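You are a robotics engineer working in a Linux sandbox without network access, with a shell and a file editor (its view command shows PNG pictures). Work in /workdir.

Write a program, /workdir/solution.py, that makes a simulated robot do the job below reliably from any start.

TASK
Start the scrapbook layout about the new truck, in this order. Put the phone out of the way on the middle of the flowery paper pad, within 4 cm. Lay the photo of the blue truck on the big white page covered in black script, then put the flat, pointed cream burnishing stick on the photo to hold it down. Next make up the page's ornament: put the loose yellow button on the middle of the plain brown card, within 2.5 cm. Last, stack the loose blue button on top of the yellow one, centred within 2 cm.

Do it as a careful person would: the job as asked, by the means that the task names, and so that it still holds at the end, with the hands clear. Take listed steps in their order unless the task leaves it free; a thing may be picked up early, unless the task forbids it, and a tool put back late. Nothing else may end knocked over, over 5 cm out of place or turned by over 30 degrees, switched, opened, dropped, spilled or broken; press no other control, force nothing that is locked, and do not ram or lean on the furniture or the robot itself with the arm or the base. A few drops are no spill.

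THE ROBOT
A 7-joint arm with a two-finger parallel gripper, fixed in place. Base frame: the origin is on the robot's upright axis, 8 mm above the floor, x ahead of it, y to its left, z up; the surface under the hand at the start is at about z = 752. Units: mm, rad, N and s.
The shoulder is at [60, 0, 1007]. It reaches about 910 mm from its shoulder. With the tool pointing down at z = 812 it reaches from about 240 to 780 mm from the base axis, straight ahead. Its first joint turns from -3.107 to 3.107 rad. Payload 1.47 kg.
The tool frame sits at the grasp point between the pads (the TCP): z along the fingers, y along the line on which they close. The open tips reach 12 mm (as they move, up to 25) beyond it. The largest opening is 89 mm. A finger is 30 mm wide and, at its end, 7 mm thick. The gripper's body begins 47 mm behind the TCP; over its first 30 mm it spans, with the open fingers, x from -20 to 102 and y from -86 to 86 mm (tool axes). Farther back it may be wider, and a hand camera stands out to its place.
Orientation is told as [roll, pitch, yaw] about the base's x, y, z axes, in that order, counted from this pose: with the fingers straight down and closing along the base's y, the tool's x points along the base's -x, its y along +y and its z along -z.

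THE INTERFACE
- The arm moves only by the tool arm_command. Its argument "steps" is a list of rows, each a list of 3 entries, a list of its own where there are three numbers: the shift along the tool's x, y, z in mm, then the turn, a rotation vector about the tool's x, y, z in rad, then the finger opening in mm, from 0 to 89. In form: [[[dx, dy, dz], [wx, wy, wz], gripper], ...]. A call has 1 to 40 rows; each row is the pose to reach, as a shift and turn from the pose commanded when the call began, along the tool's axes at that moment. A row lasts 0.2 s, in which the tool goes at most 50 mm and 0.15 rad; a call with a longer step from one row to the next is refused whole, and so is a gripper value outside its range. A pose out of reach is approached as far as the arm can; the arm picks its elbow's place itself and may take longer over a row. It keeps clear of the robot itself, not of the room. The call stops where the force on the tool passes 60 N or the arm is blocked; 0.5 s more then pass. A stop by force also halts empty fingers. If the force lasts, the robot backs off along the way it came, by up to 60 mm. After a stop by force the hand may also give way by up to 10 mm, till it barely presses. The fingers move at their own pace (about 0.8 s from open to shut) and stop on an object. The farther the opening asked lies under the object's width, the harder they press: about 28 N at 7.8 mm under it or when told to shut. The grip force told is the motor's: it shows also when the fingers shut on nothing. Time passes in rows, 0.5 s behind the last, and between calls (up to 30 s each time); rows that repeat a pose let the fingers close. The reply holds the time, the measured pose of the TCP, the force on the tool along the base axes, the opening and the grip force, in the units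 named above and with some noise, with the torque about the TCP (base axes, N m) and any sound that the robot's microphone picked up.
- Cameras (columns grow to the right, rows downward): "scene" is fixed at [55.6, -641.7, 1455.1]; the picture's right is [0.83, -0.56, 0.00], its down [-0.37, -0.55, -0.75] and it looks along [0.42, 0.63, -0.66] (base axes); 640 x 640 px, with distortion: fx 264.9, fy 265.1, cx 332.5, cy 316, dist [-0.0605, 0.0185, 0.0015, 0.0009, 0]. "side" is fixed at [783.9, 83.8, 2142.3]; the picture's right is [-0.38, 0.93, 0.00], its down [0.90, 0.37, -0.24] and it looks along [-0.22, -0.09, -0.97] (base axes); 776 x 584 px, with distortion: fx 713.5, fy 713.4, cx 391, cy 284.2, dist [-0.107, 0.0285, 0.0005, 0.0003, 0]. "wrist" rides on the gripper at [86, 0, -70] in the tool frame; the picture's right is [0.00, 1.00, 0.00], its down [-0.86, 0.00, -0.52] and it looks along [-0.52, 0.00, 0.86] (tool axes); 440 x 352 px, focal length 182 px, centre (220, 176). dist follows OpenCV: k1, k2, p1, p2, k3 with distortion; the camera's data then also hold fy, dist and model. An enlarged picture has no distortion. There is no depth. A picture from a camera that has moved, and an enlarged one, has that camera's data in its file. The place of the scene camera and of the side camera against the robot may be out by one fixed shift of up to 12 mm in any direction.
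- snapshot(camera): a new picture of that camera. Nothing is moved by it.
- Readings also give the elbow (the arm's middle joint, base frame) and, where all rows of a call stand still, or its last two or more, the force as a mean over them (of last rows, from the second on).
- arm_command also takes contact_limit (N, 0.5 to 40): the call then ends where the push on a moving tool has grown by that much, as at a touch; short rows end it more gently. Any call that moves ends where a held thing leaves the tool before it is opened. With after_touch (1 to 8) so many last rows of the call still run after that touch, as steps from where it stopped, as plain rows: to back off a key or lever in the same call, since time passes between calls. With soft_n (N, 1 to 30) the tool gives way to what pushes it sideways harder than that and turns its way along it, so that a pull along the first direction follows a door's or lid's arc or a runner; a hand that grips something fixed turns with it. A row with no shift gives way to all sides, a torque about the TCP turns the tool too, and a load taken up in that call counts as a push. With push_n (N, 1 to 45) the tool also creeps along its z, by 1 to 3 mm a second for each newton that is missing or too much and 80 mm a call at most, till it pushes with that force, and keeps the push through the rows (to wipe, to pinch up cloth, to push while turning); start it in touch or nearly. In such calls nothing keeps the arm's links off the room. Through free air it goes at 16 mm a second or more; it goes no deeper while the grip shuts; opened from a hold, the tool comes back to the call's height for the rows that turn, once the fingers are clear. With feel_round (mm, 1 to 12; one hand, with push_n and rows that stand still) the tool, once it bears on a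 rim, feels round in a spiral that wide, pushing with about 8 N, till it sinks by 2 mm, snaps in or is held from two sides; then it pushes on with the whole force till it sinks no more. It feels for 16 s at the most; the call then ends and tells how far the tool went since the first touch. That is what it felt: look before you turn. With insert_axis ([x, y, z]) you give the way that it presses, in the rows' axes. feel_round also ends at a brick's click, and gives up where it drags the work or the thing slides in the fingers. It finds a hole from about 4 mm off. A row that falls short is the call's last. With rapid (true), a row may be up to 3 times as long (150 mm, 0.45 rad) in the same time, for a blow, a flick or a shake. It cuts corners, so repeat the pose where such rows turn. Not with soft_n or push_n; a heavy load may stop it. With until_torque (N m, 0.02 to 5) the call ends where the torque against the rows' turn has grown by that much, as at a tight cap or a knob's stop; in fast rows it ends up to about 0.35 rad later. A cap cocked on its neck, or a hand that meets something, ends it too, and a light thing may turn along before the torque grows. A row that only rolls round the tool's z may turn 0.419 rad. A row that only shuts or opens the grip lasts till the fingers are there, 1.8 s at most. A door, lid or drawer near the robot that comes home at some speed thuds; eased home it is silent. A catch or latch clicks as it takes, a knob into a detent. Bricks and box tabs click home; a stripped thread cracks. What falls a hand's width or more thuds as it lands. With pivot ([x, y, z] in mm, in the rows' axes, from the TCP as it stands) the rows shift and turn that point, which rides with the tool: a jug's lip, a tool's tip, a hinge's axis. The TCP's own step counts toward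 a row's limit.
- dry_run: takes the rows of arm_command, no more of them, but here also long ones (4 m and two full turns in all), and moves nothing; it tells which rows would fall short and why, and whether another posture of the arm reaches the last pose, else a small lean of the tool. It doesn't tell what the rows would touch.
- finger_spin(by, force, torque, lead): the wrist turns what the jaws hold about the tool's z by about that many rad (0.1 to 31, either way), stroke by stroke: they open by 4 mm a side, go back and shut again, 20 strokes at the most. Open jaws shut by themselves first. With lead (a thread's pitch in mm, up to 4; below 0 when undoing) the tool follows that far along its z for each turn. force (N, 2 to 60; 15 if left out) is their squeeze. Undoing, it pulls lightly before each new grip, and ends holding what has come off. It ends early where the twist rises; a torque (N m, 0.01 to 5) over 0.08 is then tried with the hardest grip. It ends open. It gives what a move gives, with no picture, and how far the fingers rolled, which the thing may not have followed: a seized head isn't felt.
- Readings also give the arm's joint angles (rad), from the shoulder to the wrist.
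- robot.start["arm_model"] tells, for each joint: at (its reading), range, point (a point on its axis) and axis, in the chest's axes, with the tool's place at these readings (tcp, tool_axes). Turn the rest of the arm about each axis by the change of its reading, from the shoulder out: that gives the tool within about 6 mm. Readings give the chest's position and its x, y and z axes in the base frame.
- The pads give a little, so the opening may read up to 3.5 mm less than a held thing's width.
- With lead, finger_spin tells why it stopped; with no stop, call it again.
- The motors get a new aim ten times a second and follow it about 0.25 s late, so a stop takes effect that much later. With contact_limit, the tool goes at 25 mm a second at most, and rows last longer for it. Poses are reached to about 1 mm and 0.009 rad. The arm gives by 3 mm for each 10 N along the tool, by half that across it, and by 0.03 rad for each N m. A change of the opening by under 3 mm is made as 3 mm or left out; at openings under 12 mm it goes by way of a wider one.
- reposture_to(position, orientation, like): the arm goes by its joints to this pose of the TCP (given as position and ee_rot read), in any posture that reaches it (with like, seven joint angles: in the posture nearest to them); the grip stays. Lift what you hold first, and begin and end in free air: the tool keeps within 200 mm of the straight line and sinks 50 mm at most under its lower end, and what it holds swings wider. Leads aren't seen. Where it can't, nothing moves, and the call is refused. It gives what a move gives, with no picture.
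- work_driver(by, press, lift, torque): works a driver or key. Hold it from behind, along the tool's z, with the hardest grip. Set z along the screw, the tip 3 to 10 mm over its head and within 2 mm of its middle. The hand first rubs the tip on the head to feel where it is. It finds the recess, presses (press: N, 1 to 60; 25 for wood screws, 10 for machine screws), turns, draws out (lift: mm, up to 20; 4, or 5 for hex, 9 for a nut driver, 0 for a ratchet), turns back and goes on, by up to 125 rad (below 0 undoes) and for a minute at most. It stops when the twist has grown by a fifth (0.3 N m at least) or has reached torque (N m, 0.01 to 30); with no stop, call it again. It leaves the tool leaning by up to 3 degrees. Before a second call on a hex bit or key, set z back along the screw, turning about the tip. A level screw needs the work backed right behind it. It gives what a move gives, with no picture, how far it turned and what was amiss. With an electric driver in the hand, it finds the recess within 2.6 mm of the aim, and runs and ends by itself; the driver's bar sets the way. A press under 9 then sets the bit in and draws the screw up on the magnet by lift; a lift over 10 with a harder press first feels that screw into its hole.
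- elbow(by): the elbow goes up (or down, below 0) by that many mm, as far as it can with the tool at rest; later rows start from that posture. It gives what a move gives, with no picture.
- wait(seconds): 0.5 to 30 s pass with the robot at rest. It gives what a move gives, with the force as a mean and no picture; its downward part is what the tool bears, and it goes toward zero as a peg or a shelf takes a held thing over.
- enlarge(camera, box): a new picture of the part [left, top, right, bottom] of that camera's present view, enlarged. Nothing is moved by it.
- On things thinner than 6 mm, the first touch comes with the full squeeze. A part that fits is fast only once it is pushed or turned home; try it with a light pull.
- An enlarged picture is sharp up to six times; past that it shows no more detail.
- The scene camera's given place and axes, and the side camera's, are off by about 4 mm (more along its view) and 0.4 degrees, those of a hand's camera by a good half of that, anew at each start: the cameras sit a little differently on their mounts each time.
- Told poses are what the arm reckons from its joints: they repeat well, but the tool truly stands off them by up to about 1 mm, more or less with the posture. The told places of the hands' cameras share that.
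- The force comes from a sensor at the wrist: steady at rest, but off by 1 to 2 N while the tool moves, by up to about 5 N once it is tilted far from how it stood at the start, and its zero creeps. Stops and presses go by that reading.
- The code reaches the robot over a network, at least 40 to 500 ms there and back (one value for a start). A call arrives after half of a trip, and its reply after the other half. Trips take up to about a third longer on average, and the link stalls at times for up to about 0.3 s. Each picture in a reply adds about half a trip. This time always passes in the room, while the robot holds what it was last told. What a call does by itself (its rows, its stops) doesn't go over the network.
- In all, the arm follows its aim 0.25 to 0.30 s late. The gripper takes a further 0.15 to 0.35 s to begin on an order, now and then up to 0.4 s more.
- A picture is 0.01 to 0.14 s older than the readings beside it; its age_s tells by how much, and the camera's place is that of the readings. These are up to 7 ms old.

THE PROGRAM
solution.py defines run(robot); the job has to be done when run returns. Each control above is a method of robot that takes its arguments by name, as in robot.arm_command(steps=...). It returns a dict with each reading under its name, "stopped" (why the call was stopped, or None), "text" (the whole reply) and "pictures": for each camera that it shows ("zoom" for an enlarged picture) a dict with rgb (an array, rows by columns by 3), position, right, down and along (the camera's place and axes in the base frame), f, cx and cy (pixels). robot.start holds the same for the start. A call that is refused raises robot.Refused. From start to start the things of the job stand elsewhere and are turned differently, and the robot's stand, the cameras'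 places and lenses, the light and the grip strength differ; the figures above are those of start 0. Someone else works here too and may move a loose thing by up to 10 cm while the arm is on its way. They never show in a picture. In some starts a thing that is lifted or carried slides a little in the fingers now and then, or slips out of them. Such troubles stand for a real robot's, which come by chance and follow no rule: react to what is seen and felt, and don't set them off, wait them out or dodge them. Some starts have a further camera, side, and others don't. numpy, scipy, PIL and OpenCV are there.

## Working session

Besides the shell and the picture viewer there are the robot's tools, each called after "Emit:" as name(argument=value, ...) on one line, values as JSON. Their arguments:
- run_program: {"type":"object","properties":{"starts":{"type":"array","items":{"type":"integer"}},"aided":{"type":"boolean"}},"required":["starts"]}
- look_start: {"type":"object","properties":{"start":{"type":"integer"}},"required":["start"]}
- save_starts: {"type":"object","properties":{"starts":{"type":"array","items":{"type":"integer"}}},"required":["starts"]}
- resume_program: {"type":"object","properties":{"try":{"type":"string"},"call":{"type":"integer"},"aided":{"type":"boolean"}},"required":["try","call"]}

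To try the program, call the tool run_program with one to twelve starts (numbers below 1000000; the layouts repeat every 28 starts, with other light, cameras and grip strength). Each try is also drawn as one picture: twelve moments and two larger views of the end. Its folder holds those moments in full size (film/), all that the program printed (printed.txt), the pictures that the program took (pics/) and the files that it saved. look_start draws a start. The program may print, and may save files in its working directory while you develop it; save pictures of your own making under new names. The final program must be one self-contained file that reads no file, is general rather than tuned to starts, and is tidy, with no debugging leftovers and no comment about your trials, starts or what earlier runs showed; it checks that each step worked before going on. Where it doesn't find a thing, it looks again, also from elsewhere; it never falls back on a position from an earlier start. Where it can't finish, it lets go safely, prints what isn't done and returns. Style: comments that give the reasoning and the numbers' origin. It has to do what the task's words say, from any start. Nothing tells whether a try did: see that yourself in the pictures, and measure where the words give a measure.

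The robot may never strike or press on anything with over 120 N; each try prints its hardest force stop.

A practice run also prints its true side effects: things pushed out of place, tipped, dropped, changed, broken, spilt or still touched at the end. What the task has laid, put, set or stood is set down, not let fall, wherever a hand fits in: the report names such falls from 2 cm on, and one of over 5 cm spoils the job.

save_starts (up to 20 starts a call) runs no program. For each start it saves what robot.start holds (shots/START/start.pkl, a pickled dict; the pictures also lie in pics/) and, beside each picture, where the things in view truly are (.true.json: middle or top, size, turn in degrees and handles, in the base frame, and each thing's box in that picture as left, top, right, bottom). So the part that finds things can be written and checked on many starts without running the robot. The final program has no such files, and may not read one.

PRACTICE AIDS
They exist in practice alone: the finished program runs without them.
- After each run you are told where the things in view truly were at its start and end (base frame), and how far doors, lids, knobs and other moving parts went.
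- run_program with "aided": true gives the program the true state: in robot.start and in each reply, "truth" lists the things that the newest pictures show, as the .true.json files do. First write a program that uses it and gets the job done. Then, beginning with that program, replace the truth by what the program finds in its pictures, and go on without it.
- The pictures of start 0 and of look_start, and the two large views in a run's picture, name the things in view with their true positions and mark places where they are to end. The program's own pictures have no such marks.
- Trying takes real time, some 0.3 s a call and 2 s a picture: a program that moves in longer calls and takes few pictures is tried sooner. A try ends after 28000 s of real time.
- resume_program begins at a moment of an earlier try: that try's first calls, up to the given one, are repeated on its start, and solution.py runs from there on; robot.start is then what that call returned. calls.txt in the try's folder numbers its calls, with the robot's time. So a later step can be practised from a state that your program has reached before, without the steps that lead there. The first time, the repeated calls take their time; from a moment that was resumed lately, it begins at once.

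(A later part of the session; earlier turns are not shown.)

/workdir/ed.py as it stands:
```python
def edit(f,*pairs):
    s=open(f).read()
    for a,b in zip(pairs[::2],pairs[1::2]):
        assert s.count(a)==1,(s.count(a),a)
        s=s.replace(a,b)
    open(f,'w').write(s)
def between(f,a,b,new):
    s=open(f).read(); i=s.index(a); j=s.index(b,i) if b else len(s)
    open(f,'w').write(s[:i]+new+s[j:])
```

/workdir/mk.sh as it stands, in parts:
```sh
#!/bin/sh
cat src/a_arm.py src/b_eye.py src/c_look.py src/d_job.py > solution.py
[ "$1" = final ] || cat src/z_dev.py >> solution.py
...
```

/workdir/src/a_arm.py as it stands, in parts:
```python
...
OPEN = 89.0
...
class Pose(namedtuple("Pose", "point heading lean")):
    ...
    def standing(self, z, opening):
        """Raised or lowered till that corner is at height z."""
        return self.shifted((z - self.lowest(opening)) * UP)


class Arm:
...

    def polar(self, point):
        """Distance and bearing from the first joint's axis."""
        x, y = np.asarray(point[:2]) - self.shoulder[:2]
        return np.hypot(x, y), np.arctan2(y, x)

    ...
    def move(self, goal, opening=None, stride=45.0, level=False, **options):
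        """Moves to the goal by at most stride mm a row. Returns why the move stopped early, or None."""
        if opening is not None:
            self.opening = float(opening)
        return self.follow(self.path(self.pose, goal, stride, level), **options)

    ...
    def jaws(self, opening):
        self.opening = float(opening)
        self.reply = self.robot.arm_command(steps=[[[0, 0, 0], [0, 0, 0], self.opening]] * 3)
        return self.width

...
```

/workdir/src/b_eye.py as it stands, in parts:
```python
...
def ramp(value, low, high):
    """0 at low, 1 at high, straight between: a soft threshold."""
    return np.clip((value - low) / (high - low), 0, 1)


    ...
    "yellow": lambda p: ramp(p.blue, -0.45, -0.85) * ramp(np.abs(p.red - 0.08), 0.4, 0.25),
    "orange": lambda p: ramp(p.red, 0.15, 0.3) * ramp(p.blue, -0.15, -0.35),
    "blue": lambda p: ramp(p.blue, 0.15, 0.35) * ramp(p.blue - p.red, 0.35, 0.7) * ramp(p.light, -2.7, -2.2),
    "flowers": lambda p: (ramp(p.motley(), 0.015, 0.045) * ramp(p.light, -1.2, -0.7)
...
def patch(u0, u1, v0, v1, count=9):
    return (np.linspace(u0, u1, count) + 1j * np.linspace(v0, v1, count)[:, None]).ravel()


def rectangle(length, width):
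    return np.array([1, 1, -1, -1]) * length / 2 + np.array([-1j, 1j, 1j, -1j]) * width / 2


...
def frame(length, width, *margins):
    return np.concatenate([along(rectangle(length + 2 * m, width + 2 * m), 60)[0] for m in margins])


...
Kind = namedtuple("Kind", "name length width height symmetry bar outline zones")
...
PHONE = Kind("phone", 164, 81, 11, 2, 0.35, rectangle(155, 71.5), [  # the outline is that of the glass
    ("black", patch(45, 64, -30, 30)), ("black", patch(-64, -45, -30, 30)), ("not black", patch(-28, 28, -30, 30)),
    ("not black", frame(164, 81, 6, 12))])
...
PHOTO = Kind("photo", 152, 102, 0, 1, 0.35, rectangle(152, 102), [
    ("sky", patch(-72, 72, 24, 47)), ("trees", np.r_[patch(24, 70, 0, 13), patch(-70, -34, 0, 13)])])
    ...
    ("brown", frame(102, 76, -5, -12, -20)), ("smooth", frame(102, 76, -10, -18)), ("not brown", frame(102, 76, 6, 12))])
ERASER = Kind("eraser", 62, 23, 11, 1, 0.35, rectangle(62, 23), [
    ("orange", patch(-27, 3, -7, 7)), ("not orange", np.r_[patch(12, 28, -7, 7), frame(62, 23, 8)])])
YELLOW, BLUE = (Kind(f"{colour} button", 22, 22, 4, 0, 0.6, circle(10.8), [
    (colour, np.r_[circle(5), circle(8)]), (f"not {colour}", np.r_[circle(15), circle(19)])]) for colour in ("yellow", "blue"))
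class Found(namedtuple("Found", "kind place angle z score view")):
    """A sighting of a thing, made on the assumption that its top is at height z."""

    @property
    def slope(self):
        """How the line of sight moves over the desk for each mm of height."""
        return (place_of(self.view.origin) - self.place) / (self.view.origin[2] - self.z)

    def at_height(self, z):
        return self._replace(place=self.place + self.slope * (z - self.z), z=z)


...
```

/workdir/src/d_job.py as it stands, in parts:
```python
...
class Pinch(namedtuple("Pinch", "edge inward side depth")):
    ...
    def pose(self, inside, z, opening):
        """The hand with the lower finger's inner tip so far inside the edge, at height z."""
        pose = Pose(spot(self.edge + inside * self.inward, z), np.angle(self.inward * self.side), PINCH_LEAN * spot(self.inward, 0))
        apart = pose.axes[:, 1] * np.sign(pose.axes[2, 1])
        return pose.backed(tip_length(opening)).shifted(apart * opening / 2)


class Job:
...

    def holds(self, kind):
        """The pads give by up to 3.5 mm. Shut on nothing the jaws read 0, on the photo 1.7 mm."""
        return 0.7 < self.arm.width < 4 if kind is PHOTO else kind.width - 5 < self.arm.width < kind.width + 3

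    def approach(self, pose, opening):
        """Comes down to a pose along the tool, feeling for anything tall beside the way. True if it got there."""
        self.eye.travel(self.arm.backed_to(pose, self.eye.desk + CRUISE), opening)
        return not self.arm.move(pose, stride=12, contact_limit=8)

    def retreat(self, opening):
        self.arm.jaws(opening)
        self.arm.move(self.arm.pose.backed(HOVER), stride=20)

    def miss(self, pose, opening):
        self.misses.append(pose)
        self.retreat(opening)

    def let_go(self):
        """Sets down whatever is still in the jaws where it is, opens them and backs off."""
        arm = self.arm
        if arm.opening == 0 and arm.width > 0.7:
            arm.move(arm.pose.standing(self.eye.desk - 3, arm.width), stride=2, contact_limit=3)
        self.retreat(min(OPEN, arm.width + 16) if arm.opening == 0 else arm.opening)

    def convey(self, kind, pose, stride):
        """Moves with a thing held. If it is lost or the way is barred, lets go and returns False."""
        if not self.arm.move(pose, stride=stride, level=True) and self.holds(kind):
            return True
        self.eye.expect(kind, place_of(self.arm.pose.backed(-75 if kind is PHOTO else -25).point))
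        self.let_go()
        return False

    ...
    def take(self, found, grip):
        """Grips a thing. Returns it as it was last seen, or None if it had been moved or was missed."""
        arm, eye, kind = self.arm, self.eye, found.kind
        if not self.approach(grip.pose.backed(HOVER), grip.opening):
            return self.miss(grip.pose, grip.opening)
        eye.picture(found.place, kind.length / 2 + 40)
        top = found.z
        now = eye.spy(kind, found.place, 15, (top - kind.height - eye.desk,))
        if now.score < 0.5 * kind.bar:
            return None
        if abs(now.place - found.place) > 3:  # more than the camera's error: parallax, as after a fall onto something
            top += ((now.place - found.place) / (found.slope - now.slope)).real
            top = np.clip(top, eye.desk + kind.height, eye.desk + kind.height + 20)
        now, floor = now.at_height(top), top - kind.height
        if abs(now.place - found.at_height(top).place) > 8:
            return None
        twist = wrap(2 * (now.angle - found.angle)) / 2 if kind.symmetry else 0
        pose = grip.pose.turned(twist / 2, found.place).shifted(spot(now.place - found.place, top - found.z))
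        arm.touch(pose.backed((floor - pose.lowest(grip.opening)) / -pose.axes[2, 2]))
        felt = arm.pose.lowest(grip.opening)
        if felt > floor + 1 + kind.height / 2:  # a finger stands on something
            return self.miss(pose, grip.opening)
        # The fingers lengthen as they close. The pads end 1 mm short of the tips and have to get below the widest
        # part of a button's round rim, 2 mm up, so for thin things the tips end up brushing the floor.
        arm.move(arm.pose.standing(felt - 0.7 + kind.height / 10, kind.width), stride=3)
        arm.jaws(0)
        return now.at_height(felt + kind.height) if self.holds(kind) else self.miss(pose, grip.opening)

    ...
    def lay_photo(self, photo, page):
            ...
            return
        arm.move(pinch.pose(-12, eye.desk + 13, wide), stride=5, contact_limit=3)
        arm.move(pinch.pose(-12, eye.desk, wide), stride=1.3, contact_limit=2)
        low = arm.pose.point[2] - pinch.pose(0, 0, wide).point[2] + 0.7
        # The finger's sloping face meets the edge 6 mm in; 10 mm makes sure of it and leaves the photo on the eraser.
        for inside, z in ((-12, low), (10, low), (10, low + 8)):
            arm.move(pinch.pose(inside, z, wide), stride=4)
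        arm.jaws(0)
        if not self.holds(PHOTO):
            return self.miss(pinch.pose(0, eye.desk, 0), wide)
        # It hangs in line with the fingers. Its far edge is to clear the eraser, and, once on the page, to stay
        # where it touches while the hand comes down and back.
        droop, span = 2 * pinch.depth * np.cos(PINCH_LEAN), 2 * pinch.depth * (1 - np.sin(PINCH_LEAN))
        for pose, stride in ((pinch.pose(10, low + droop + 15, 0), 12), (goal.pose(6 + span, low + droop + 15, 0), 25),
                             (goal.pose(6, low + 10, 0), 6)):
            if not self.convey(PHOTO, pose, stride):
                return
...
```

```bash
cd /workdir && python - <<'EOF'
from ed import *
edit('src/b_eye.py','''    "orange": lambda p: ramp(p.red, 0.15, 0.3) * ramp(p.blue, -0.15, -0.35),
''','','''ERASER = Kind("eraser", 62, 23, 11, 1, 0.35, rectangle(62, 23), [
    ("orange", patch(-27, 3, -7, 7)), ("not orange", np.r_[patch(12, 28, -7, 7), frame(62, 23, 8)])])
''','')
edit('src/a_arm.py','''    def polar(self, point):''','''    @property
    def holding(self):
        """Empty jaws end at most 0.4 mm wider than they were told; the photo keeps them 1.7 mm apart."""
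        return self.width > self.opening + 1

    def polar(self, point):''')
between('src/d_job.py','    def holds(','    def approach(','')
between('src/d_job.py','    def let_go(','    def convey(','''    def let_go(self):
        """Sets down whatever is still in the jaws where it is, opens them and backs off."""
        arm = self.arm
        if arm.holding:
            arm.move(arm.pose.standing(self.eye.desk - 3, arm.width), stride=2, contact_limit=3)
        self.retreat(min(OPEN, arm.width + 16))

''')
edit('src/d_job.py','level=True) and self.holds(kind):','level=True) and self.arm.holding:',
'''        arm.jaws(0)
        return now.at_height(felt + kind.height) if self.holds(kind) else self.miss(pose, grip.opening)''',
'''        # 8 mm under its width gives the heavy phone the full squeeze. Jaws that are told to shut any farther than
        # needed follow a slipping thing and turn it over.
        arm.jaws(kind.width - (8 if kind is PHONE else 3.5))
        if not arm.holding or arm.width > kind.width + 3:
            return self.miss(pose, grip.opening)
        return now.at_height(felt + kind.height)''','if not self.holds(PHOTO):','if not arm.holding or arm.width > 4:')
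EOF
./mk.sh dev; grep -n "holds(" solution.py
```

```text
(no output)
```

Emit:
run_program(starts=[9,11,12,13,15], aided=true)

```text
start 9: the program ran to its end; ended at 334 s after 144 calls; force stops 0; side effects: none; picture: runs/031_start9/film.png
truly, at the start (base frame, mm): phone middle [738.0, -142.0, 763.0], turned 169.0 degrees; paper pad middle [789.0, 283.0, 760.0], turned -88.0 degrees; truck photo middle [538.0, 101.0, 769.0], its own corners [[462.0, 151.0, 768.0], [463.0, 49.0, 768.0], [615.0, 50.0, 768.0], [614.0, 152.0, 768.0]], 100% lying open; script scrapbook page middle [575.0, -140.0, 757.0], its own corners [[417.0, 7.0, 757.0], [428.0, -298.0, 757.0], [733.0, -287.0, 757.0], [722.0, 18.0, 757.0]], 100% lying open; paper burnisher middle [429.0, 170.0, 760.0], turned 71.0 degrees; button middle [778.0, 111.0, 759.0], turned 76.0 degrees; kraft card middle [432.0, 308.0, 757.0], its own corners [[378.0, 341.0, 757.0], [385.0, 265.0, 757.0], [486.0, 274.0, 757.0], [480.0, 350.0, 757.0]], 100% lying open; button middle [768.0, 166.0, 759.0], turned 32.0 degrees; pink dotted paper middle [596.0, 281.0, 758.0], its own corners [[510.0, 347.0, 758.0], [531.0, 196.0, 758.0], [682.0, 216.0, 758.0], [661.0, 367.0, 758.0]], 100% lying open; green sprig paper middle [602.0, 290.0, 758.0], its own corners [[522.0, 362.0, 758.0], [529.0, 210.0, 758.0], [682.0, 217.0, 758.0], [674.0, 369.0, 758.0]], 100% lying open; yellow check paper middle [608.0, 298.0, 757.0], its own corners [[535.0, 377.0, 757.0], [528.0, 225.0, 757.0], [681.0, 219.0, 757.0], [687.0, 371.0, 757.0]], 100% lying open; teal ink pad lid middle [846.0, 15.0, 769.0], turned -88.0 degrees; black ink pad lid middle [843.0, 110.0, 769.0], turned -88.0 degrees; teal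 ink pad middle [846.0, 15.0, 763.0], turned -88.0 degrees; black ink pad middle [843.0, 110.0, 763.0], turned -88.0 degrees; paper pad's cover middle [787.0, 283.0, 763.0], turned to -0.0 degrees (shut 0.0, open 180.0)
truly, at the end (base frame, mm): phone middle [788.0, 285.0, 769.0], turned -69.0 degrees; paper pad middle [789.0, 283.0, 760.0], turned -88.0 degrees; truck photo middle [576.0, -142.0, 758.0], its own corners [[499.0, -92.0, 758.0], [500.0, -193.0, 758.0], [652.0, -192.0, 758.0], [651.0, -90.0, 758.0]], 100% lying open; script scrapbook page middle [575.0, -140.0, 757.0], its own corners [[417.0, 7.0, 757.0], [428.0, -298.0, 757.0], [732.0, -288.0, 757.0], [722.0, 17.0, 757.0]], 100% lying open; paper burnisher middle [576.0, -141.0, 761.0], turned -22.0 degrees; button middle [433.0, 308.0, 759.0], turned 116.0 degrees; kraft card middle [432.0, 308.0, 757.0], its own corners [[379.0, 341.0, 757.0], [385.0, 265.0, 757.0], [486.0, 274.0, 757.0], [480.0, 350.0, 757.0]], 100% lying open; button middle [433.0, 308.0, 763.0], turned 72.0 degrees; road trip stamp middle [377.0, 482.0, 770.0], turned -81.0 degrees; pink dotted paper middle [596.0, 281.0, 758.0], its own corners [[510.0, 347.0, 758.0], [531.0, 196.0, 758.0], [682.0, 216.0, 758.0], [661.0, 367.0, 758.0]], 100% lying open; eraser middle [538.0, 101.0, 763.0], turned 2.0 degrees; green sprig paper middle [602.0, 290.0, 758.0], its own corners [[522.0, 362.0, 758.0], [529.0, 210.0, 758.0], [682.0, 217.0, 758.0], [674.0, 369.0, 758.0]], 100% lying open; yellow check paper middle [608.0, 298.0, 757.0], its own corners [[535.0, 377.0, 757.0], [528.0, 225.0, 757.0], [681.0, 219.0, 757.0], [687.0, 371.0, 757.0]], 100% lying open; embossing crank middle [617.0, 472.0, 880.0], turned to 0.0 degrees (shut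 0.0, open 1440.0); love it stamp middle [375.0, 544.0, 770.0], turned -87.0 degrees; embossing folder's lid middle [508.0, 575.0, 795.0], turned to -0.0 degrees (shut 0.0, open 110.0)
truly, parts that move: paper pad's cover turns from 0 (shut) to 180 (open) degrees: -0 at the start, -0 to -0 on the way, -0 at the end; embossing crank turns from 0 (shut) to 1440 (open) degrees: 0 at the start, 0 to 0 on the way, 0 at the end; embossing folder's lid turns from 0 (shut) to 110 (open) degrees: -0 at the start, -0 to -0 on the way, -0 at the end; embossing folder slides from 0 (shut) to 200 (open) mm: 0 at the start, 0 to 0 on the way, 0 at the end; phone side key slides from 0 (shut) to 1 (open) mm: -0 at the start, -0 to -0 on the way, -0 at the end; punch lever turns from 0 (shut) to 12 (open) degrees: -0 at the start, -0 to -0 on the way, -0 at the end; volume down key slides from 0 (shut) to 1 (open) mm: -0 at the start, -0 to -0 on the way, -0 at the end; volume up key slides from 0 (shut) to 1 (open) mm: -0 at the start, -0 to -0 on the way, -0 at the end

start 11: the program ran to its end; ended at 303 s after 144 calls; force stops 0; side effects: none; picture: runs/031_start11/film.png
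truly, at the start (base frame, mm): phone middle [643.0, -135.0, 763.0], turned -105.0 degrees; paper pad middle [852.0, 150.0, 760.0], turned -9.0 degrees; truck photo middle [533.0, -7.0, 769.0], its own corners [[463.0, 51.0, 768.0], [452.0, -50.0, 768.0], [604.0, -66.0, 768.0], [614.0, 36.0, 768.0]], 100% lying open; script scrapbook page middle [543.0, -250.0, 757.0], its own corners [[403.0, -87.0, 757.0], [380.0, -391.0, 757.0], [684.0, -414.0, 757.0], [707.0, -110.0, 757.0]], 100% lying open; paper burnisher middle [403.0, 68.0, 760.0], turned -141.0 degrees; button middle [746.0, -62.0, 759.0], turned 20.0 degrees; kraft card middle [451.0, 210.0, 757.0], its own corners [[401.0, 250.0, 757.0], [399.0, 174.0, 757.0], [500.0, 171.0, 757.0], [503.0, 247.0, 757.0]], 100% lying open; button middle [763.0, 20.0, 759.0], turned -135.0 degrees; road trip stamp middle [415.0, 390.0, 770.0], turned -88.0 degrees; embossing crank middle [653.0, 354.0, 880.0], turned to 0.0 degrees (shut 0.0, open 1440.0); love it stamp middle [420.0, 452.0, 770.0], turned -94.0 degrees; embossing folder's lid middle [556.0, 467.0, 795.0], turned to -0.0 degrees (shut 0.0, open 110.0); embossing folder middle [559.0, 467.0, 790.0], slid to 0.0 (shut 0.0, open 200.0); today stamp middle [425.0, 513.0, 770.0], turned -100.0 degrees; pink dotted paper middle [611.0, 166.0, 758.0], its own corners [[533.0, 241.0, 758.0], [536.0, 88.0, 758.0], [689.0, 92.0, 758.0], [685.0, 244.0, 758.0]], 100% lying open; green sprig paper middle [617.0, 174.0, 758.0], its own corners [[546.0, 255.0, 758.0], [536.0, 102.0, 758.0], [689.0, 93.0, 758.0], [698.0, 245.0, 758.0]], 100% lying open
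truly, at the end (base frame, mm): phone middle [833.0, 147.0, 769.0], turned -79.0 degrees; paper pad middle [852.0, 150.0, 760.0], turned -9.0 degrees; truck photo middle [550.0, -253.0, 758.0], its own corners [[479.0, -195.0, 758.0], [469.0, -296.0, 758.0], [621.0, -311.0, 758.0], [630.0, -210.0, 758.0]], 100% lying open; script scrapbook page middle [544.0, -250.0, 757.0], its own corners [[403.0, -87.0, 757.0], [381.0, -391.0, 757.0], [685.0, -413.0, 757.0], [707.0, -109.0, 757.0]], 100% lying open; paper burnisher middle [549.0, -253.0, 761.0], turned 151.0 degrees; button middle [450.0, 211.0, 759.0], turned 50.0 degrees; kraft card middle [451.0, 210.0, 757.0], its own corners [[401.0, 250.0, 757.0], [399.0, 174.0, 757.0], [501.0, 171.0, 757.0], [503.0, 247.0, 757.0]], 100% lying open; button middle [449.0, 211.0, 763.0], turned -106.0 degrees; road trip stamp middle [415.0, 390.0, 770.0], turned -88.0 degrees; pink dotted paper middle [611.0, 166.0, 758.0], its own corners [[533.0, 241.0, 758.0], [536.0, 88.0, 758.0], [689.0, 92.0, 758.0], [685.0, 244.0, 758.0]], 100% lying open; eraser middle [533.0, -5.0, 763.0], turned -5.0 degrees; green sprig paper middle [617.0, 174.0, 758.0], its own corners [[546.0, 255.0, 758.0], [536.0, 102.0, 758.0], [689.0, 93.0, 758.0], [698.0, 245.0, 758.0]], 100% lying open; yellow check paper middle [624.0, 181.0, 757.0], its own corners [[560.0, 268.0, 757.0], [537.0, 117.0, 757.0], [688.0, 94.0, 757.0], [711.0, 245.0, 757.0]], 100% lying open; embossing crank middle [653.0, 354.0, 880.0], turned to 0.0 degrees (shut 0.0, open 1440.0); love it stamp middle [420.0, 452.0, 770.0], turned -94.0 degrees; embossing folder's lid middle [556.0, 467.0, 795.0], turned to -0.0 degrees (shut 0.0, open 110.0)
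truly, parts that move: embossing crank turns from 0 (shut) to 1440 (open) degrees: 0 at the start, 0 to 0 on the way, 0 at the end; embossing folder's lid turns from 0 (shut) to 110 (open) degrees: -0 at the start, -0 to -0 on the way, -0 at the end; embossing folder slides from 0 (shut) to 200 (open) mm: 0 at the start, 0 to 0 on the way, 0 at the end; paper pad's cover turns from 0 (shut) to 180 (open) degrees: -0 at the start, -0 to -0 on the way, -0 at the end; phone side key slides from 0 (shut) to 1 (open) mm: -0 at the start, -0 to -0 on the way, -0 at the end; punch lever turns from 0 (shut) to 12 (open) degrees: -0 at the start, -0 to -0 on the way, -0 at the end; volume down key slides from 0 (shut) to 1 (open) mm: -0 at the start, -0 to -0 on the way, -0 at the end; volume up key slides from 0 (shut) to 1 (open) mm: -0 at the start, -0 to -0 on the way, -0 at the end

start 12: the program ran to its end; ended at 373 s after 159 calls; force stops 0; side effects: none; picture: runs/031_start12/film.png
truly, at the start (base frame, mm): phone middle [362.0, -308.0, 763.0], turned -123.0 degrees; paper pad middle [711.0, 149.0, 760.0], turned 172.0 degrees; truck photo middle [466.0, -7.0, 768.0], its own corners [[390.0, 45.0, 768.0], [389.0, -57.0, 768.0], [541.0, -59.0, 768.0], [542.0, 43.0, 768.0]], 100% lying open; script scrapbook page middle [498.0, -248.0, 757.0], its own corners [[343.0, -98.0, 757.0], [348.0, -403.0, 757.0], [653.0, -398.0, 757.0], [647.0, -93.0, 757.0]], 100% lying open; paper burnisher middle [350.0, -21.0, 760.0], turned 50.0 degrees; button middle [695.0, -7.0, 759.0], turned 87.0 degrees; kraft card middle [363.0, 202.0, 757.0], its own corners [[310.0, 237.0, 757.0], [315.0, 161.0, 757.0], [416.0, 167.0, 757.0], [412.0, 243.0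, 757.0]], 100% lying open; button middle [536.0, 70.0, 759.0], turned 43.0 degrees; pink dotted paper middle [527.0, 173.0, 758.0], its own corners [[442.0, 240.0, 758.0], [460.0, 88.0, 758.0], [611.0, 106.0, 758.0], [594.0, 257.0, 758.0]], 100% lying open; green sprig paper middle [533.0, 181.0, 758.0], its own corners [[454.0, 255.0, 758.0], [459.0, 102.0, 757.0], [611.0, 107.0, 758.0], [607.0, 259.0, 758.0]], 100% lying open; yellow check paper middle [538.0, 189.0, 757.0], its own corners [[467.0, 269.0, 757.0], [458.0, 117.0, 757.0], [610.0, 108.0, 757.0], [619.0, 260.0, 757.0]], 100% lying open; embossing crank middle [552.0, 363.0, 880.0], turned to 0.0 degrees (shut 0.0, open 1440.0); paper pad's cover middle [711.0, 151.0, 763.0], turned to -0.0 degrees (shut 0.0, open 180.0); teal dotted pad sheet middle [711.0, 150.0, 761.0], its own corners [[797.0, 214.0, 761.0], [646.0, 235.0, 761.0], [625.0, 86.0, 761.0], [776.0, 65.0, 761.0]], 100% lying open; blank gift tag middle [637.0, 320.0, 757.0], its own corners [[665.0, 343.0, 757.0], [597.0, 342.0, 757.0], [597.0, 297.0, 757.0], [666.0, 298.0, 757.0]], 100% lying open; black ink pad lid middle [771.0, -4.0, 768.0], turned -89.0 degrees
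truly, at the end (base frame, mm): phone middle [710.0, 148.0, 769.0], turned -77.0 degrees; paper pad middle [711.0, 149.0, 760.0], turned 172.0 degrees; truck photo middle [496.0, -249.0, 758.0], its own corners [[420.0, -198.0, 758.0], [420.0, -299.0, 758.0], [572.0, -300.0, 758.0], [572.0, -198.0, 758.0]], 100% lying open; script scrapbook page middle [498.0, -249.0, 757.0], its own corners [[343.0, -99.0, 757.0], [348.0, -404.0, 757.0], [652.0, -399.0, 757.0], [648.0, -94.0, 757.0]], 100% lying open; paper burnisher middle [495.0, -247.0, 761.0], turned -23.0 degrees; button middle [362.0, 201.0, 759.0], turned 122.0 degrees; kraft card middle [364.0, 202.0, 757.0], its own corners [[311.0, 237.0, 757.0], [316.0, 161.0, 757.0], [417.0, 168.0, 757.0], [412.0, 244.0, 757.0]], 100% lying open; button middle [361.0, 202.0, 763.0], turned 137.0 degrees; road trip stamp middle [311.0, 377.0, 770.0], turned -82.0 degrees; pink dotted paper middle [527.0, 173.0, 758.0], its own corners [[442.0, 240.0, 758.0], [460.0, 88.0, 758.0], [611.0, 106.0, 758.0], [594.0, 257.0, 758.0]], 100% lying open; eraser middle [466.0, -4.0, 763.0], turned 1.0 degrees; green sprig paper middle [533.0, 181.0, 758.0], its own corners [[454.0, 255.0, 758.0], [459.0, 102.0, 757.0], [611.0, 107.0, 758.0], [607.0, 259.0, 758.0]], 100% lying open; yellow check paper middle [538.0, 189.0, 757.0], its own corners [[467.0, 269.0, 757.0], [458.0, 117.0, 757.0], [610.0, 108.0, 757.0], [619.0, 260.0, 757.0]], 100% lying open; embossing crank middle [552.0, 363.0, 880.0], turned to 0.0 degrees (shut 0.0, open 1440.0); love it stamp middle [311.0, 439.0, 770.0], turned -88.0 degrees; embossing folder's lid middle [444.0, 467.0, 795.0], turned to -0.0 degrees (shut 0.0, open 110.0)
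truly, parts that move: embossing crank turns from 0 (shut) to 1440 (open) degrees: 0 at the start, 0 to 0 on the way, 0 at the end; paper pad's cover turns from 0 (shut) to 180 (open) degrees: -0 at the start, -0 to -0 on the way, -0 at the end; punch lever turns from 0 (shut) to 12 (open) degrees: -0 at the start, -0 to -0 on the way, -0 at the end; embossing folder's lid turns from 0 (shut) to 110 (open) degrees: -0 at the start, -0 to -0 on the way, -0 at the end; embossing folder slides from 0 (shut) to 200 (open) mm: 0 at the start, 0 to 0 on the way, 0 at the end; volume up key slides from 0 (shut) to 1 (open) mm: -0 at the start, -0 to -0 on the way, -0 at the end; volume down key slides from 0 (shut) to 1 (open) mm: -0 at the start, -0 to -0 on the way, -0 at the end; phone side key slides from 0 (shut) to 1 (open) mm: -0 at the start, -0 to -0 on the way, -0 at the end

start 13: the program ran to its end; ended at 366 s after 145 calls; force stops 0; side effects: none; picture: runs/031_start13/film.png
truly, at the start (base frame, mm): phone middle [483.0, -359.0, 773.0], turned -86.0 degrees; paper pad middle [762.0, 193.0, 770.0], turned 171.0 degrees; truck photo middle [429.0, 32.0, 778.0], its own corners [[355.0, 87.0, 777.0], [351.0, -15.0, 777.0], [503.0, -22.0, 777.0], [508.0, 80.0, 777.0]], 100% lying open; script scrapbook page middle [453.0, -210.0, 767.0], its own corners [[303.0, -55.0, 767.0], [298.0, -359.0, 767.0], [602.0, -365.0, 767.0], [608.0, -60.0, 767.0]], 100% lying open; paper burnisher middle [268.0, 112.0, 770.0], turned -90.0 degrees; button middle [388.0, -33.0, 768.0], turned 175.0 degrees; kraft card middle [334.0, 245.0, 767.0], its own corners [[282.0, 281.0, 767.0], [285.0, 205.0, 767.0], [386.0, 208.0, 767.0], [384.0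, 284.0, 767.0]], 100% lying open; button middle [624.0, -17.0, 768.0], turned -104.0 degrees; teal ink pad lid middle [732.0, -70.0, 778.0], turned -91.0 degrees; stamp cleaning pad lid middle [730.0, -165.0, 778.0], turned -91.0 degrees; teal ink pad middle [732.0, -70.0, 773.0], turned -91.0 degrees; stamp cleaning pad middle [730.0, -165.0, 773.0], turned -91.0 degrees; black ink pad lid middle [734.0, 25.0, 778.0], turned -91.0 degrees; black ink pad middle [734.0, 25.0, 773.0], turned -91.0 degrees; pink dotted paper middle [497.0, 210.0, 768.0], its own corners [[414.0, 280.0, 768.0], [427.0, 128.0, 768.0], [579.0, 140.0, 768.0], [566.0, 292.0, 768.0]], 100% lying open; green sprig paper middle [503.0, 218.0, 767.0], its own corners [[427.0, 294.0, 767.0], [426.0, 142.0, 767.0], [578.0, 141.0, 767.0], [579.0, 293.0, 767.0]], 100% lying open
truly, at the end (base frame, mm): phone middle [761.0, 194.0, 779.0], turned -74.0 degrees; paper pad middle [762.0, 193.0, 770.0], turned 171.0 degrees; truck photo middle [454.0, -211.0, 767.0], its own corners [[380.0, -157.0, 767.0], [375.0, -259.0, 767.0], [528.0, -265.0, 767.0], [532.0, -164.0, 767.0]], 100% lying open; script scrapbook page middle [452.0, -210.0, 767.0], its own corners [[302.0, -56.0, 767.0], [298.0, -360.0, 767.0], [603.0, -365.0, 767.0], [607.0, -60.0, 767.0]], 100% lying open; paper burnisher middle [454.0, -211.0, 771.0], turned 155.0 degrees; button middle [333.0, 244.0, 769.0], turned -54.0 degrees; kraft card middle [335.0, 244.0, 767.0], its own corners [[283.0, 280.0, 767.0], [285.0, 204.0, 767.0], [387.0, 208.0, 767.0], [385.0, 284.0, 767.0]], 100% lying open; button middle [333.0, 244.0, 772.0], turned -63.0 degrees; road trip stamp middle [289.0, 422.0, 780.0], turned -84.0 degrees; eraser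 middle [429.0, 32.0, 772.0], turned -1.0 degrees; pink dotted paper middle [497.0, 210.0, 768.0], its own corners [[414.0, 280.0, 768.0], [427.0, 128.0, 768.0], [579.0, 140.0, 768.0], [566.0, 292.0, 768.0]], 100% lying open; green sprig paper middle [503.0, 218.0, 767.0], its own corners [[427.0, 294.0, 767.0], [426.0, 142.0, 767.0], [578.0, 141.0, 767.0], [579.0, 293.0, 767.0]], 100% lying open; yellow check paper middle [509.0, 226.0, 767.0], its own corners [[440.0, 309.0, 767.0], [426.0, 157.0, 767.0], [578.0, 143.0, 767.0], [592.0, 294.0, 767.0]], 100% lying open; embossing crank middle [528.0, 399.0, 890.0], turned to 0.0 degrees (shut 0.0, open 1440.0); love it stamp middle [290.0, 484.0, 780.0], turned -90.0 degrees; embossing folder's lid middle [425.0, 507.0, 805.0], turned to -0.0 degrees (shut 0.0, open 110.0)
truly, parts that move: embossing crank turns from 0 (shut) to 1440 (open) degrees: 0 at the start, 0 to 0 on the way, 0 at the end; paper pad's cover turns from 0 (shut) to 180 (open) degrees: -0 at the start, -0 to -0 on the way, -0 at the end; embossing folder's lid turns from 0 (shut) to 110 (open) degrees: -0 at the start, -0 to -0 on the way, -0 at the end; embossing folder slides from 0 (shut) to 200 (open) mm: 0 at the start, 0 to 0 on the way, 0 at the end; volume down key slides from 0 (shut) to 1 (open) mm: -0 at the start, -0 to -0 on the way, -0 at the end; volume up key slides from 0 (shut) to 1 (open) mm: -0 at the start, -0 to -0 on the way, -0 at the end; punch lever turns from 0 (shut) to 12 (open) degrees: -0 at the start, -0 to -0 on the way, -0 at the end; phone side key slides from 0 (shut) to 1 (open) mm: -0 at the start, -0 to -0 on the way, -0 at the end

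start 15: the program ran to its end; ended at 313 s after 145 calls; force stops 0; side effects: none; picture: runs/031_start15/film.png
truly, at the start (base frame, mm): phone middle [522.0, -186.0, 770.0], turned 73.0 degrees; paper pad middle [767.0, 143.0, 767.0], turned 173.0 degrees; truck photo middle [431.0, 6.0, 775.0], its own corners [[361.0, 65.0, 775.0], [350.0, -36.0, 775.0], [501.0, -53.0, 775.0], [513.0, 48.0, 775.0]], 100% lying open; script scrapbook page middle [438.0, -237.0, 764.0], its own corners [[300.0, -72.0, 764.0], [274.0, -376.0, 764.0], [577.0, -402.0, 764.0], [603.0, -98.0, 764.0]], 100% lying open; paper burnisher middle [303.0, 52.0, 767.0], turned 168.0 degrees; button middle [656.0, -49.0, 766.0], turned -87.0 degrees; kraft card middle [351.0, 224.0, 764.0], its own corners [[301.0, 264.0, 764.0], [298.0, 188.0, 764.0], [400.0, 184.0, 764.0], [403.0, 261.0, 764.0]], 100% lying open; button middle [791.0, -24.0, 766.0], turned -124.0 degrees; embossing crank middle [554.0, 366.0, 887.0], turned to 0.0 degrees (shut 0.0, open 1440.0); green sprig paper middle [517.0, 186.0, 764.0], its own corners [[446.0, 268.0, 764.0], [435.0, 116.0, 764.0], [587.0, 105.0, 764.0], [598.0, 257.0, 764.0]], 100% lying open; yellow check paper middle [524.0, 194.0, 764.0], its own corners [[461.0, 281.0, 764.0], [436.0, 131.0, 764.0], [587.0, 106.0, 764.0], [611.0, 257.0, 764.0]], 100% lying open; pink dotted paper middle [510.0, 179.0, 765.0], its own corners [[433.0, 254.0, 765.0], [435.0, 102.0, 765.0], [587.0, 104.0, 765.0], [585.0, 256.0, 765.0]], 100% lying open; blank gift tag middle [635.0, 314.0, 764.0], its own corners [[665.0, 334.0, 764.0], [597.0, 340.0, 764.0], [593.0, 295.0, 764.0], [661.0, 289.0, 764.0]], 100% lying open; embossing folder's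 lid middle [458.0, 480.0, 802.0], turned to -0.0 degrees (shut 0.0, open 110.0); embossing folder middle [461.0, 480.0, 797.0], slid to 0.0 (shut 0.0, open 200.0); road trip stamp middle [317.0, 404.0, 777.0], turned -88.0 degrees
truly, at the end (base frame, mm): phone middle [766.0, 146.0, 776.0], turned 102.0 degrees; paper pad middle [767.0, 143.0, 767.0], turned 173.0 degrees; truck photo middle [444.0, -236.0, 764.0], its own corners [[373.0, -177.0, 764.0], [363.0, -278.0, 764.0], [514.0, -294.0, 764.0], [525.0, -193.0, 764.0]], 100% lying open; script scrapbook page middle [439.0, -236.0, 764.0], its own corners [[300.0, -72.0, 764.0], [275.0, -375.0, 764.0], [579.0, -400.0, 764.0], [603.0, -96.0, 764.0]], 100% lying open; paper burnisher middle [442.0, -235.0, 768.0], turned 151.0 degrees; button middle [349.0, 224.0, 766.0], turned -50.0 degrees; kraft card middle [349.0, 224.0, 764.0], its own corners [[301.0, 264.0, 764.0], [297.0, 188.0, 764.0], [398.0, 183.0, 764.0], [402.0, 259.0, 764.0]], 100% lying open; button middle [348.0, 224.0, 770.0], turned -87.0 degrees; road trip stamp middle [317.0, 404.0, 777.0], turned -88.0 degrees; eraser middle [431.0, 6.0, 770.0], turned -5.0 degrees; pink dotted paper middle [510.0, 179.0, 765.0], its own corners [[433.0, 254.0, 765.0], [435.0, 102.0, 765.0], [587.0, 104.0, 765.0], [585.0, 256.0, 765.0]], 100% lying open; green sprig paper middle [517.0, 186.0, 764.0], its own corners [[446.0, 268.0, 764.0], [435.0, 116.0, 764.0], [587.0, 105.0, 764.0], [598.0, 257.0, 764.0]], 100% lying open; yellow check paper middle [524.0, 194.0, 764.0], its own corners [[461.0, 281.0, 764.0], [436.0, 131.0, 764.0], [587.0, 106.0, 764.0], [611.0, 257.0, 764.0]], 100% lying open; embossing crank middle [554.0, 366.0, 887.0], turned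 to 0.0 degrees (shut 0.0, open 1440.0); love it stamp middle [323.0, 466.0, 777.0], turned -94.0 degrees; embossing folder's lid middle [458.0, 480.0, 802.0], turned to -0.0 degrees (shut 0.0, open 110.0)
truly, parts that move: embossing crank turns from 0 (shut) to 1440 (open) degrees: 0 at the start, 0 to 0 on the way, 0 at the end; embossing folder's lid turns from 0 (shut) to 110 (open) degrees: -0 at the start, -0 to -0 on the way, -0 at the end; embossing folder slides from 0 (shut) to 200 (open) mm: 0 at the start, 0 to 0 on the way, 0 at the end; paper pad's cover turns from 0 (shut) to 180 (open) degrees: -0 at the start, -0 to -0 on the way, -0 at the end; punch lever turns from 0 (shut) to 12 (open) degrees: -0 at the start, -0 to -0 on the way, -0 at the end; volume up key slides from 0 (shut) to 1 (open) mm: -0 at the start, -0 to -0 on the way, -0 at the end; volume down key slides from 0 (shut) to 1 (open) mm: -0 at the start, -0 to -0 on the way, -0 at the end; phone side key slides from 0 (shut) to 1 (open) mm: -0 at the start, -0 to -0 on the way, -0 at the end
```

```bash
cd /workdir && python lg.py 031 | head -120; wc -l src/*.py; cat src/a_arm.py
```

```text
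start9 sv 1 carr 4 lay 1 DONE #144 cpu 45 | pad:53,35,37 phone:75,68h,78,78 page:99,92,93 photo:92,89h,59,61,47,61 stick:92,86h,61,62 card:97,96,97,97 yello:93,96h,25g,68g,91,92,0,0 blue:96,95h,26g,83g,96,95
start11 sv 1 carr 4 lay 1 DONE #144 cpu 42 | pad:57,43,45 phone:80,74h,79,80 page:99,94,92 photo:76,78h,72,76,51,69 stick:93,84h,64,65 card:97,92,97,97 yello:97,95h,34g,86g,97,96,17,15 blue:97,94h,32g,94g,97,97
start12 sv 1 carr 5 lay 1 DONE #159 cpu 42 | pad:51,35,34 phone:79,81h,77,80 page:99,90,87 photo:91,86h,81,81,64,82 stick:88,68h,63,63 card:96,85,97,97 yello:97,97h,97!,97,96h,39g,88g,96,97,1,1 blue:97,94h,30g,93g,97,97
     #104 miss P(694,-7,782.2 h0.00 l0.00,0.00) 38 -> None 
     #104 take <yellow button 693.4,-7.1 a0 z761.1 s0.97> G(P(693,-7,782.2 h0.00 l0.00,0.00) c0.00) -> None 
start13 sv 1 carr 4 lay 1 DONE #145 cpu 41 | pad:66,41,42 phone:82,80h,81,81 page:99,91,91 photo:90,79h,79,80,59,80 stick:92,90h,63,63 card:97,88,97,97 yello:97,96h,30g,54g,93,82,3,3 blue:97,96h,27g,83g,97,97
start15 sv 1 carr 4 lay 1 DONE #145 cpu 42 | pad:61,35,35 phone:79,73h,77,77 page:99,95,92 photo:92,89h,72,72,54,73 stick:91,79h,62,62 card:97,86,97,97 yello:97,97h,31g,87g,96,97,3,3 blue:97,97h,22g,64g,97,97
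  212 src/a_arm.py
  275 src/b_eye.py
  228 src/c_look.py
  351 src/d_job.py
   57 src/z_dev.py
 1123 total
import copy
import functools
import itertools
from collections import Counter, namedtuple

import cv2
import numpy as np
from scipy.optimize import least_squares
from scipy.spatial.transform import Rotation

UP = np.array([0.0, 0.0, 1.0])
OPEN = 89.0


def wrap(angle):
    return (angle + np.pi) % (2 * np.pi) - np.pi


def unit(angle):
    return np.array([np.cos(angle), np.sin(angle), 0.0])


def at(point, z):
    return np.array([point[0], point[1], z], float)


def spot(place, z):
    """Places on the desk are complex numbers, x + iy in mm, so that turning a shape is a product."""
    return np.array([place.real, place.imag, z], float)


def place_of(point):
    return complex(point[0], point[1])


def turn(vector):
    return cv2.Rodrigues(np.asarray(vector, float))[0]


def tip_length(opening):
    """How far the fingertips stand beyond the TCP. They swing on 54.6 mm links and are longest, 25.2 mm,
    at an opening of 18 mm (fitted to touches on a table at seven openings)."""
    return 25.2 - 54.6 + np.sqrt(54.6 ** 2 - (opening / 2 - 9) ** 2)


class Pose(namedtuple("Pose", "point heading lean")):
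    """A TCP pose. heading: the bearing of the camera's side of the upright hand. lean: a level vector, the way
    that the fingers point off the vertical, its length being the angle."""

    @property
    def axes(self):
        return turn(np.cross(self.lean, UP)) @ turn(self.heading * UP) @ np.diag([1.0, -1.0, -1.0])

    @staticmethod
    def from_axes(point, axes):
        sideways = at(axes[:, 2], 0)
        size = np.linalg.norm(sideways)
        lean = sideways * np.arctan2(size, -axes[2, 2]) / max(size, 1e-9)
        upright = turn(np.cross(UP, lean)) @ axes
        return Pose(np.array(point, float), np.arctan2(upright[1, 0], upright[0, 0]), lean)

    def shifted(self, by):
        return self._replace(point=self.point + by)

    def backed(self, by):
        return self.shifted(-by * self.axes[:, 2])

    def to_base(self, points):
        return self.point + points @ self.axes.T

    def to_tool(self, points):
        return (points - self.point) @ self.axes

    def turned(self, angle, place):
        """Turned about the upright line through the place."""
        spin, pivot = turn(angle * UP), spot(place, 0)
        return Pose(pivot + spin @ (self.point - pivot), self.heading + angle, spin @ self.lean)

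    def lowest(self, opening):
        """The height of the fingertips' lowest corner. They are 30 mm wide and 7 mm thick."""
        slope = self.axes[2]
        return self.point[2] + tip_length(opening) * slope[2] - 15 * abs(slope[0]) - (opening / 2 + 7) * abs(slope[1])

    def standing(self, z, opening):
        """Raised or lowered till that corner is at height z."""
        return self.shifted((z - self.lowest(opening)) * UP)


class Arm:
    TOLD_ZERO = np.diag([-1.0, 1.0, -1.0])  # the tool's axes at roll = pitch = yaw = 0

    def __init__(self, robot):
        self.robot, self.reply, self.opening = robot, robot.start, OPEN
        model = robot.start["arm_model"]
        chest, origin = np.array(robot.start["chest axes"]).T, np.array(robot.start["chest position"])
        self.zero, self.limits = np.array(model["at"]), np.array(model["range"])
        self.joint_points = np.array(model["point"]) @ chest.T + origin
        self.joint_axes = np.array(model["axis"]) @ chest.T
        self.tool = chest @ model["tcp"] + origin, chest @ np.array(model["tool_axes"]).T
        self.shoulder = at(self.joint_points[0], 0)

    @property
    def pose(self):
        axes = Rotation.from_euler("xyz", self.reply["ee_rot"]).as_matrix() @ self.TOLD_ZERO
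        return Pose.from_axes(self.reply["position"], axes)

    @property
    def width(self):
        return self.reply["gripper_width"]

    @property
    def holding(self):
        """Empty jaws end at most 0.4 mm wider than they were told; the photo keeps them 1.7 mm apart."""
        return self.width > self.opening + 1

    def polar(self, point):
        """Distance and bearing from the first joint's axis."""
        x, y = np.asarray(point[:2]) - self.shoulder[:2]
        return np.hypot(x, y), np.arctan2(y, x)

    def forward(self, joints):
        rotation, shift, points, axes = np.eye(3), np.zeros(3), [], []
        for point, axis, angle in zip(self.joint_points, self.joint_axes, joints - self.zero):
            points.append(rotation @ point + shift)
            axes.append(rotation @ axis)
            step = turn(axis * angle)
            shift = shift + rotation @ (point - step @ point)
            rotation = rotation @ step
        return rotation @ self.tool[0] + shift, rotation @ self.tool[1], np.array(points), np.array(axes)

    def posture(self, pose):
        """Joint angles for the pose with the elbow straight up (third joint at 0), or None if there are none."""
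        bearing = self.polar(pose.point)[1]
        joints = np.array([bearing, 0.4, 0, 2.0, 0, 0.9, wrap(bearing - pose.heading)])
        free, goal = [0, 1, 3, 4, 5, 6], pose.axes
        for _ in range(40):
            point, axes, points, hinges = self.forward(joints)
            error = np.r_[(pose.point - point) / 300, cv2.Rodrigues(goal @ axes.T)[0].ravel()]
            if np.linalg.norm(error) < 1e-3:
                return joints
            jacobian = np.vstack([np.cross(hinges, point - points).T / 300, hinges.T])[:, free]
            step = jacobian.T @ np.linalg.solve(jacobian @ jacobian.T + 5e-4 * np.eye(6), error)
            joints[free] += step * min(1, 0.4 / np.abs(step).max())
        return None

    def reaches(self, pose):
        """True where the pose leaves some room to each joint's stop, to the stretched elbow (0.4 rad) and to the
        straight wrist (0 rad), near which small moves need large turns."""
        joints = self.posture(pose)
        if joints is None or joints[3] < 0.65 or joints[5] < 0.2 or abs(joints[6]) > 2.8:
            return False
        return bool(np.all((joints > self.limits[:, 0] + 0.02) & (joints < self.limits[:, 1] - 0.02)))

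    def backed_to(self, pose, z):
        """The pose backed along the tool up to height z, or as near to it as the arm reaches."""
        way = max(0, (z - pose.point[2]) / -pose.axes[2, 2])
        return next(filter(self.reaches, (pose.backed(share * way) for share in (1, 0.8, 0.6, 0.4, 0.2))), pose)

    def unwind(self, pose):
        """Goes by the joints to the elbow-up posture. Only for poses high over the desk."""
        angles = Rotation.from_matrix(pose.axes @ self.TOLD_ZERO).as_euler("xyz")
        self.reply = self.robot.reposture_to(position=pose.point.tolist(), orientation=angles.tolist(),
                                             like=self.posture(pose).tolist())

    def path(self, start, goal, stride, level):
        """Poses up to the goal, eased at both ends. The way curves round the shoulder, and the heading is counted
        from the outward bearing, so that the last joint never has to cross its stop, which faces the base. The lean
        turns with the bearing, which keeps it in reach, or with the heading, which keeps a held thing level."""
        def chart(pose):
            radius, bearing = self.polar(pose.point)
            swing = wrap(pose.heading - bearing)
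            return np.r_[radius, bearing, pose.point[2], swing, turn(-(bearing + level * swing) * UP) @ pose.lean]

        first, last = chart(start), chart(goal)
        change = last - first
        length = np.linalg.norm(change[:3] * [1, max(first[0], last[0]), 1])
        angle = abs(change[1] + change[3]) + np.linalg.norm(change[4:]) + abs(change[1]) * 0.5
        count = int(np.ceil(1.3 * max(length / stride, angle / 0.14, 0.1)))
        share = np.arange(1, count + 1) / count
        share -= 0.3 * np.sin(2 * np.pi * share) / (2 * np.pi)
        return [Pose(at(self.shoulder + radius * unit(bearing), z), bearing + swing, turn((bearing + level * swing) * UP) @ lean)
                for radius, bearing, z, swing, *lean in first + share[:, None] * change]

    def move(self, goal, opening=None, stride=45.0, level=False, **options):
        """Moves to the goal by at most stride mm a row. Returns why the move stopped early, or None."""
        if opening is not None:
            self.opening = float(opening)
        return self.follow(self.path(self.pose, goal, stride, level), **options)

    def follow(self, poses, **options):
        for first in range(0, len(poses), 40):
            here = self.pose
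            rows = [[here.to_tool(pose.point).tolist(), Rotation.from_matrix(here.axes.T @ pose.axes).as_rotvec().tolist(),
                     self.opening] for pose in poses[first:first + 40]]
            self.reply = self.robot.arm_command(steps=rows, **options)
            if self.reply["stopped"]:
                return self.reply["stopped"]
        return None

    def jaws(self, opening):
        self.opening = float(opening)
        self.reply = self.robot.arm_command(steps=[[[0, 0, 0], [0, 0, 0], self.opening]] * 3)
        return self.width

    def touch(self, pose, force=2.0):
        """Goes along the tool to the pose and up to 12 mm beyond, till something is felt. The last 6 mm before it are
        crept, since a stop comes 0.25 s late and the arm presses 3 N harder for each mm. The wrist's sensor wavers
        by up to 2 N in motion, so a touch that comes early is tried again with twice the force."""
        if self.move(pose.backed(6), stride=5, contact_limit=force + 1):
            if self.move(pose.backed(6), stride=1.5, contact_limit=2 * force):
                return
        self.move(pose.backed(-12), stride=1.3, contact_limit=force)
```

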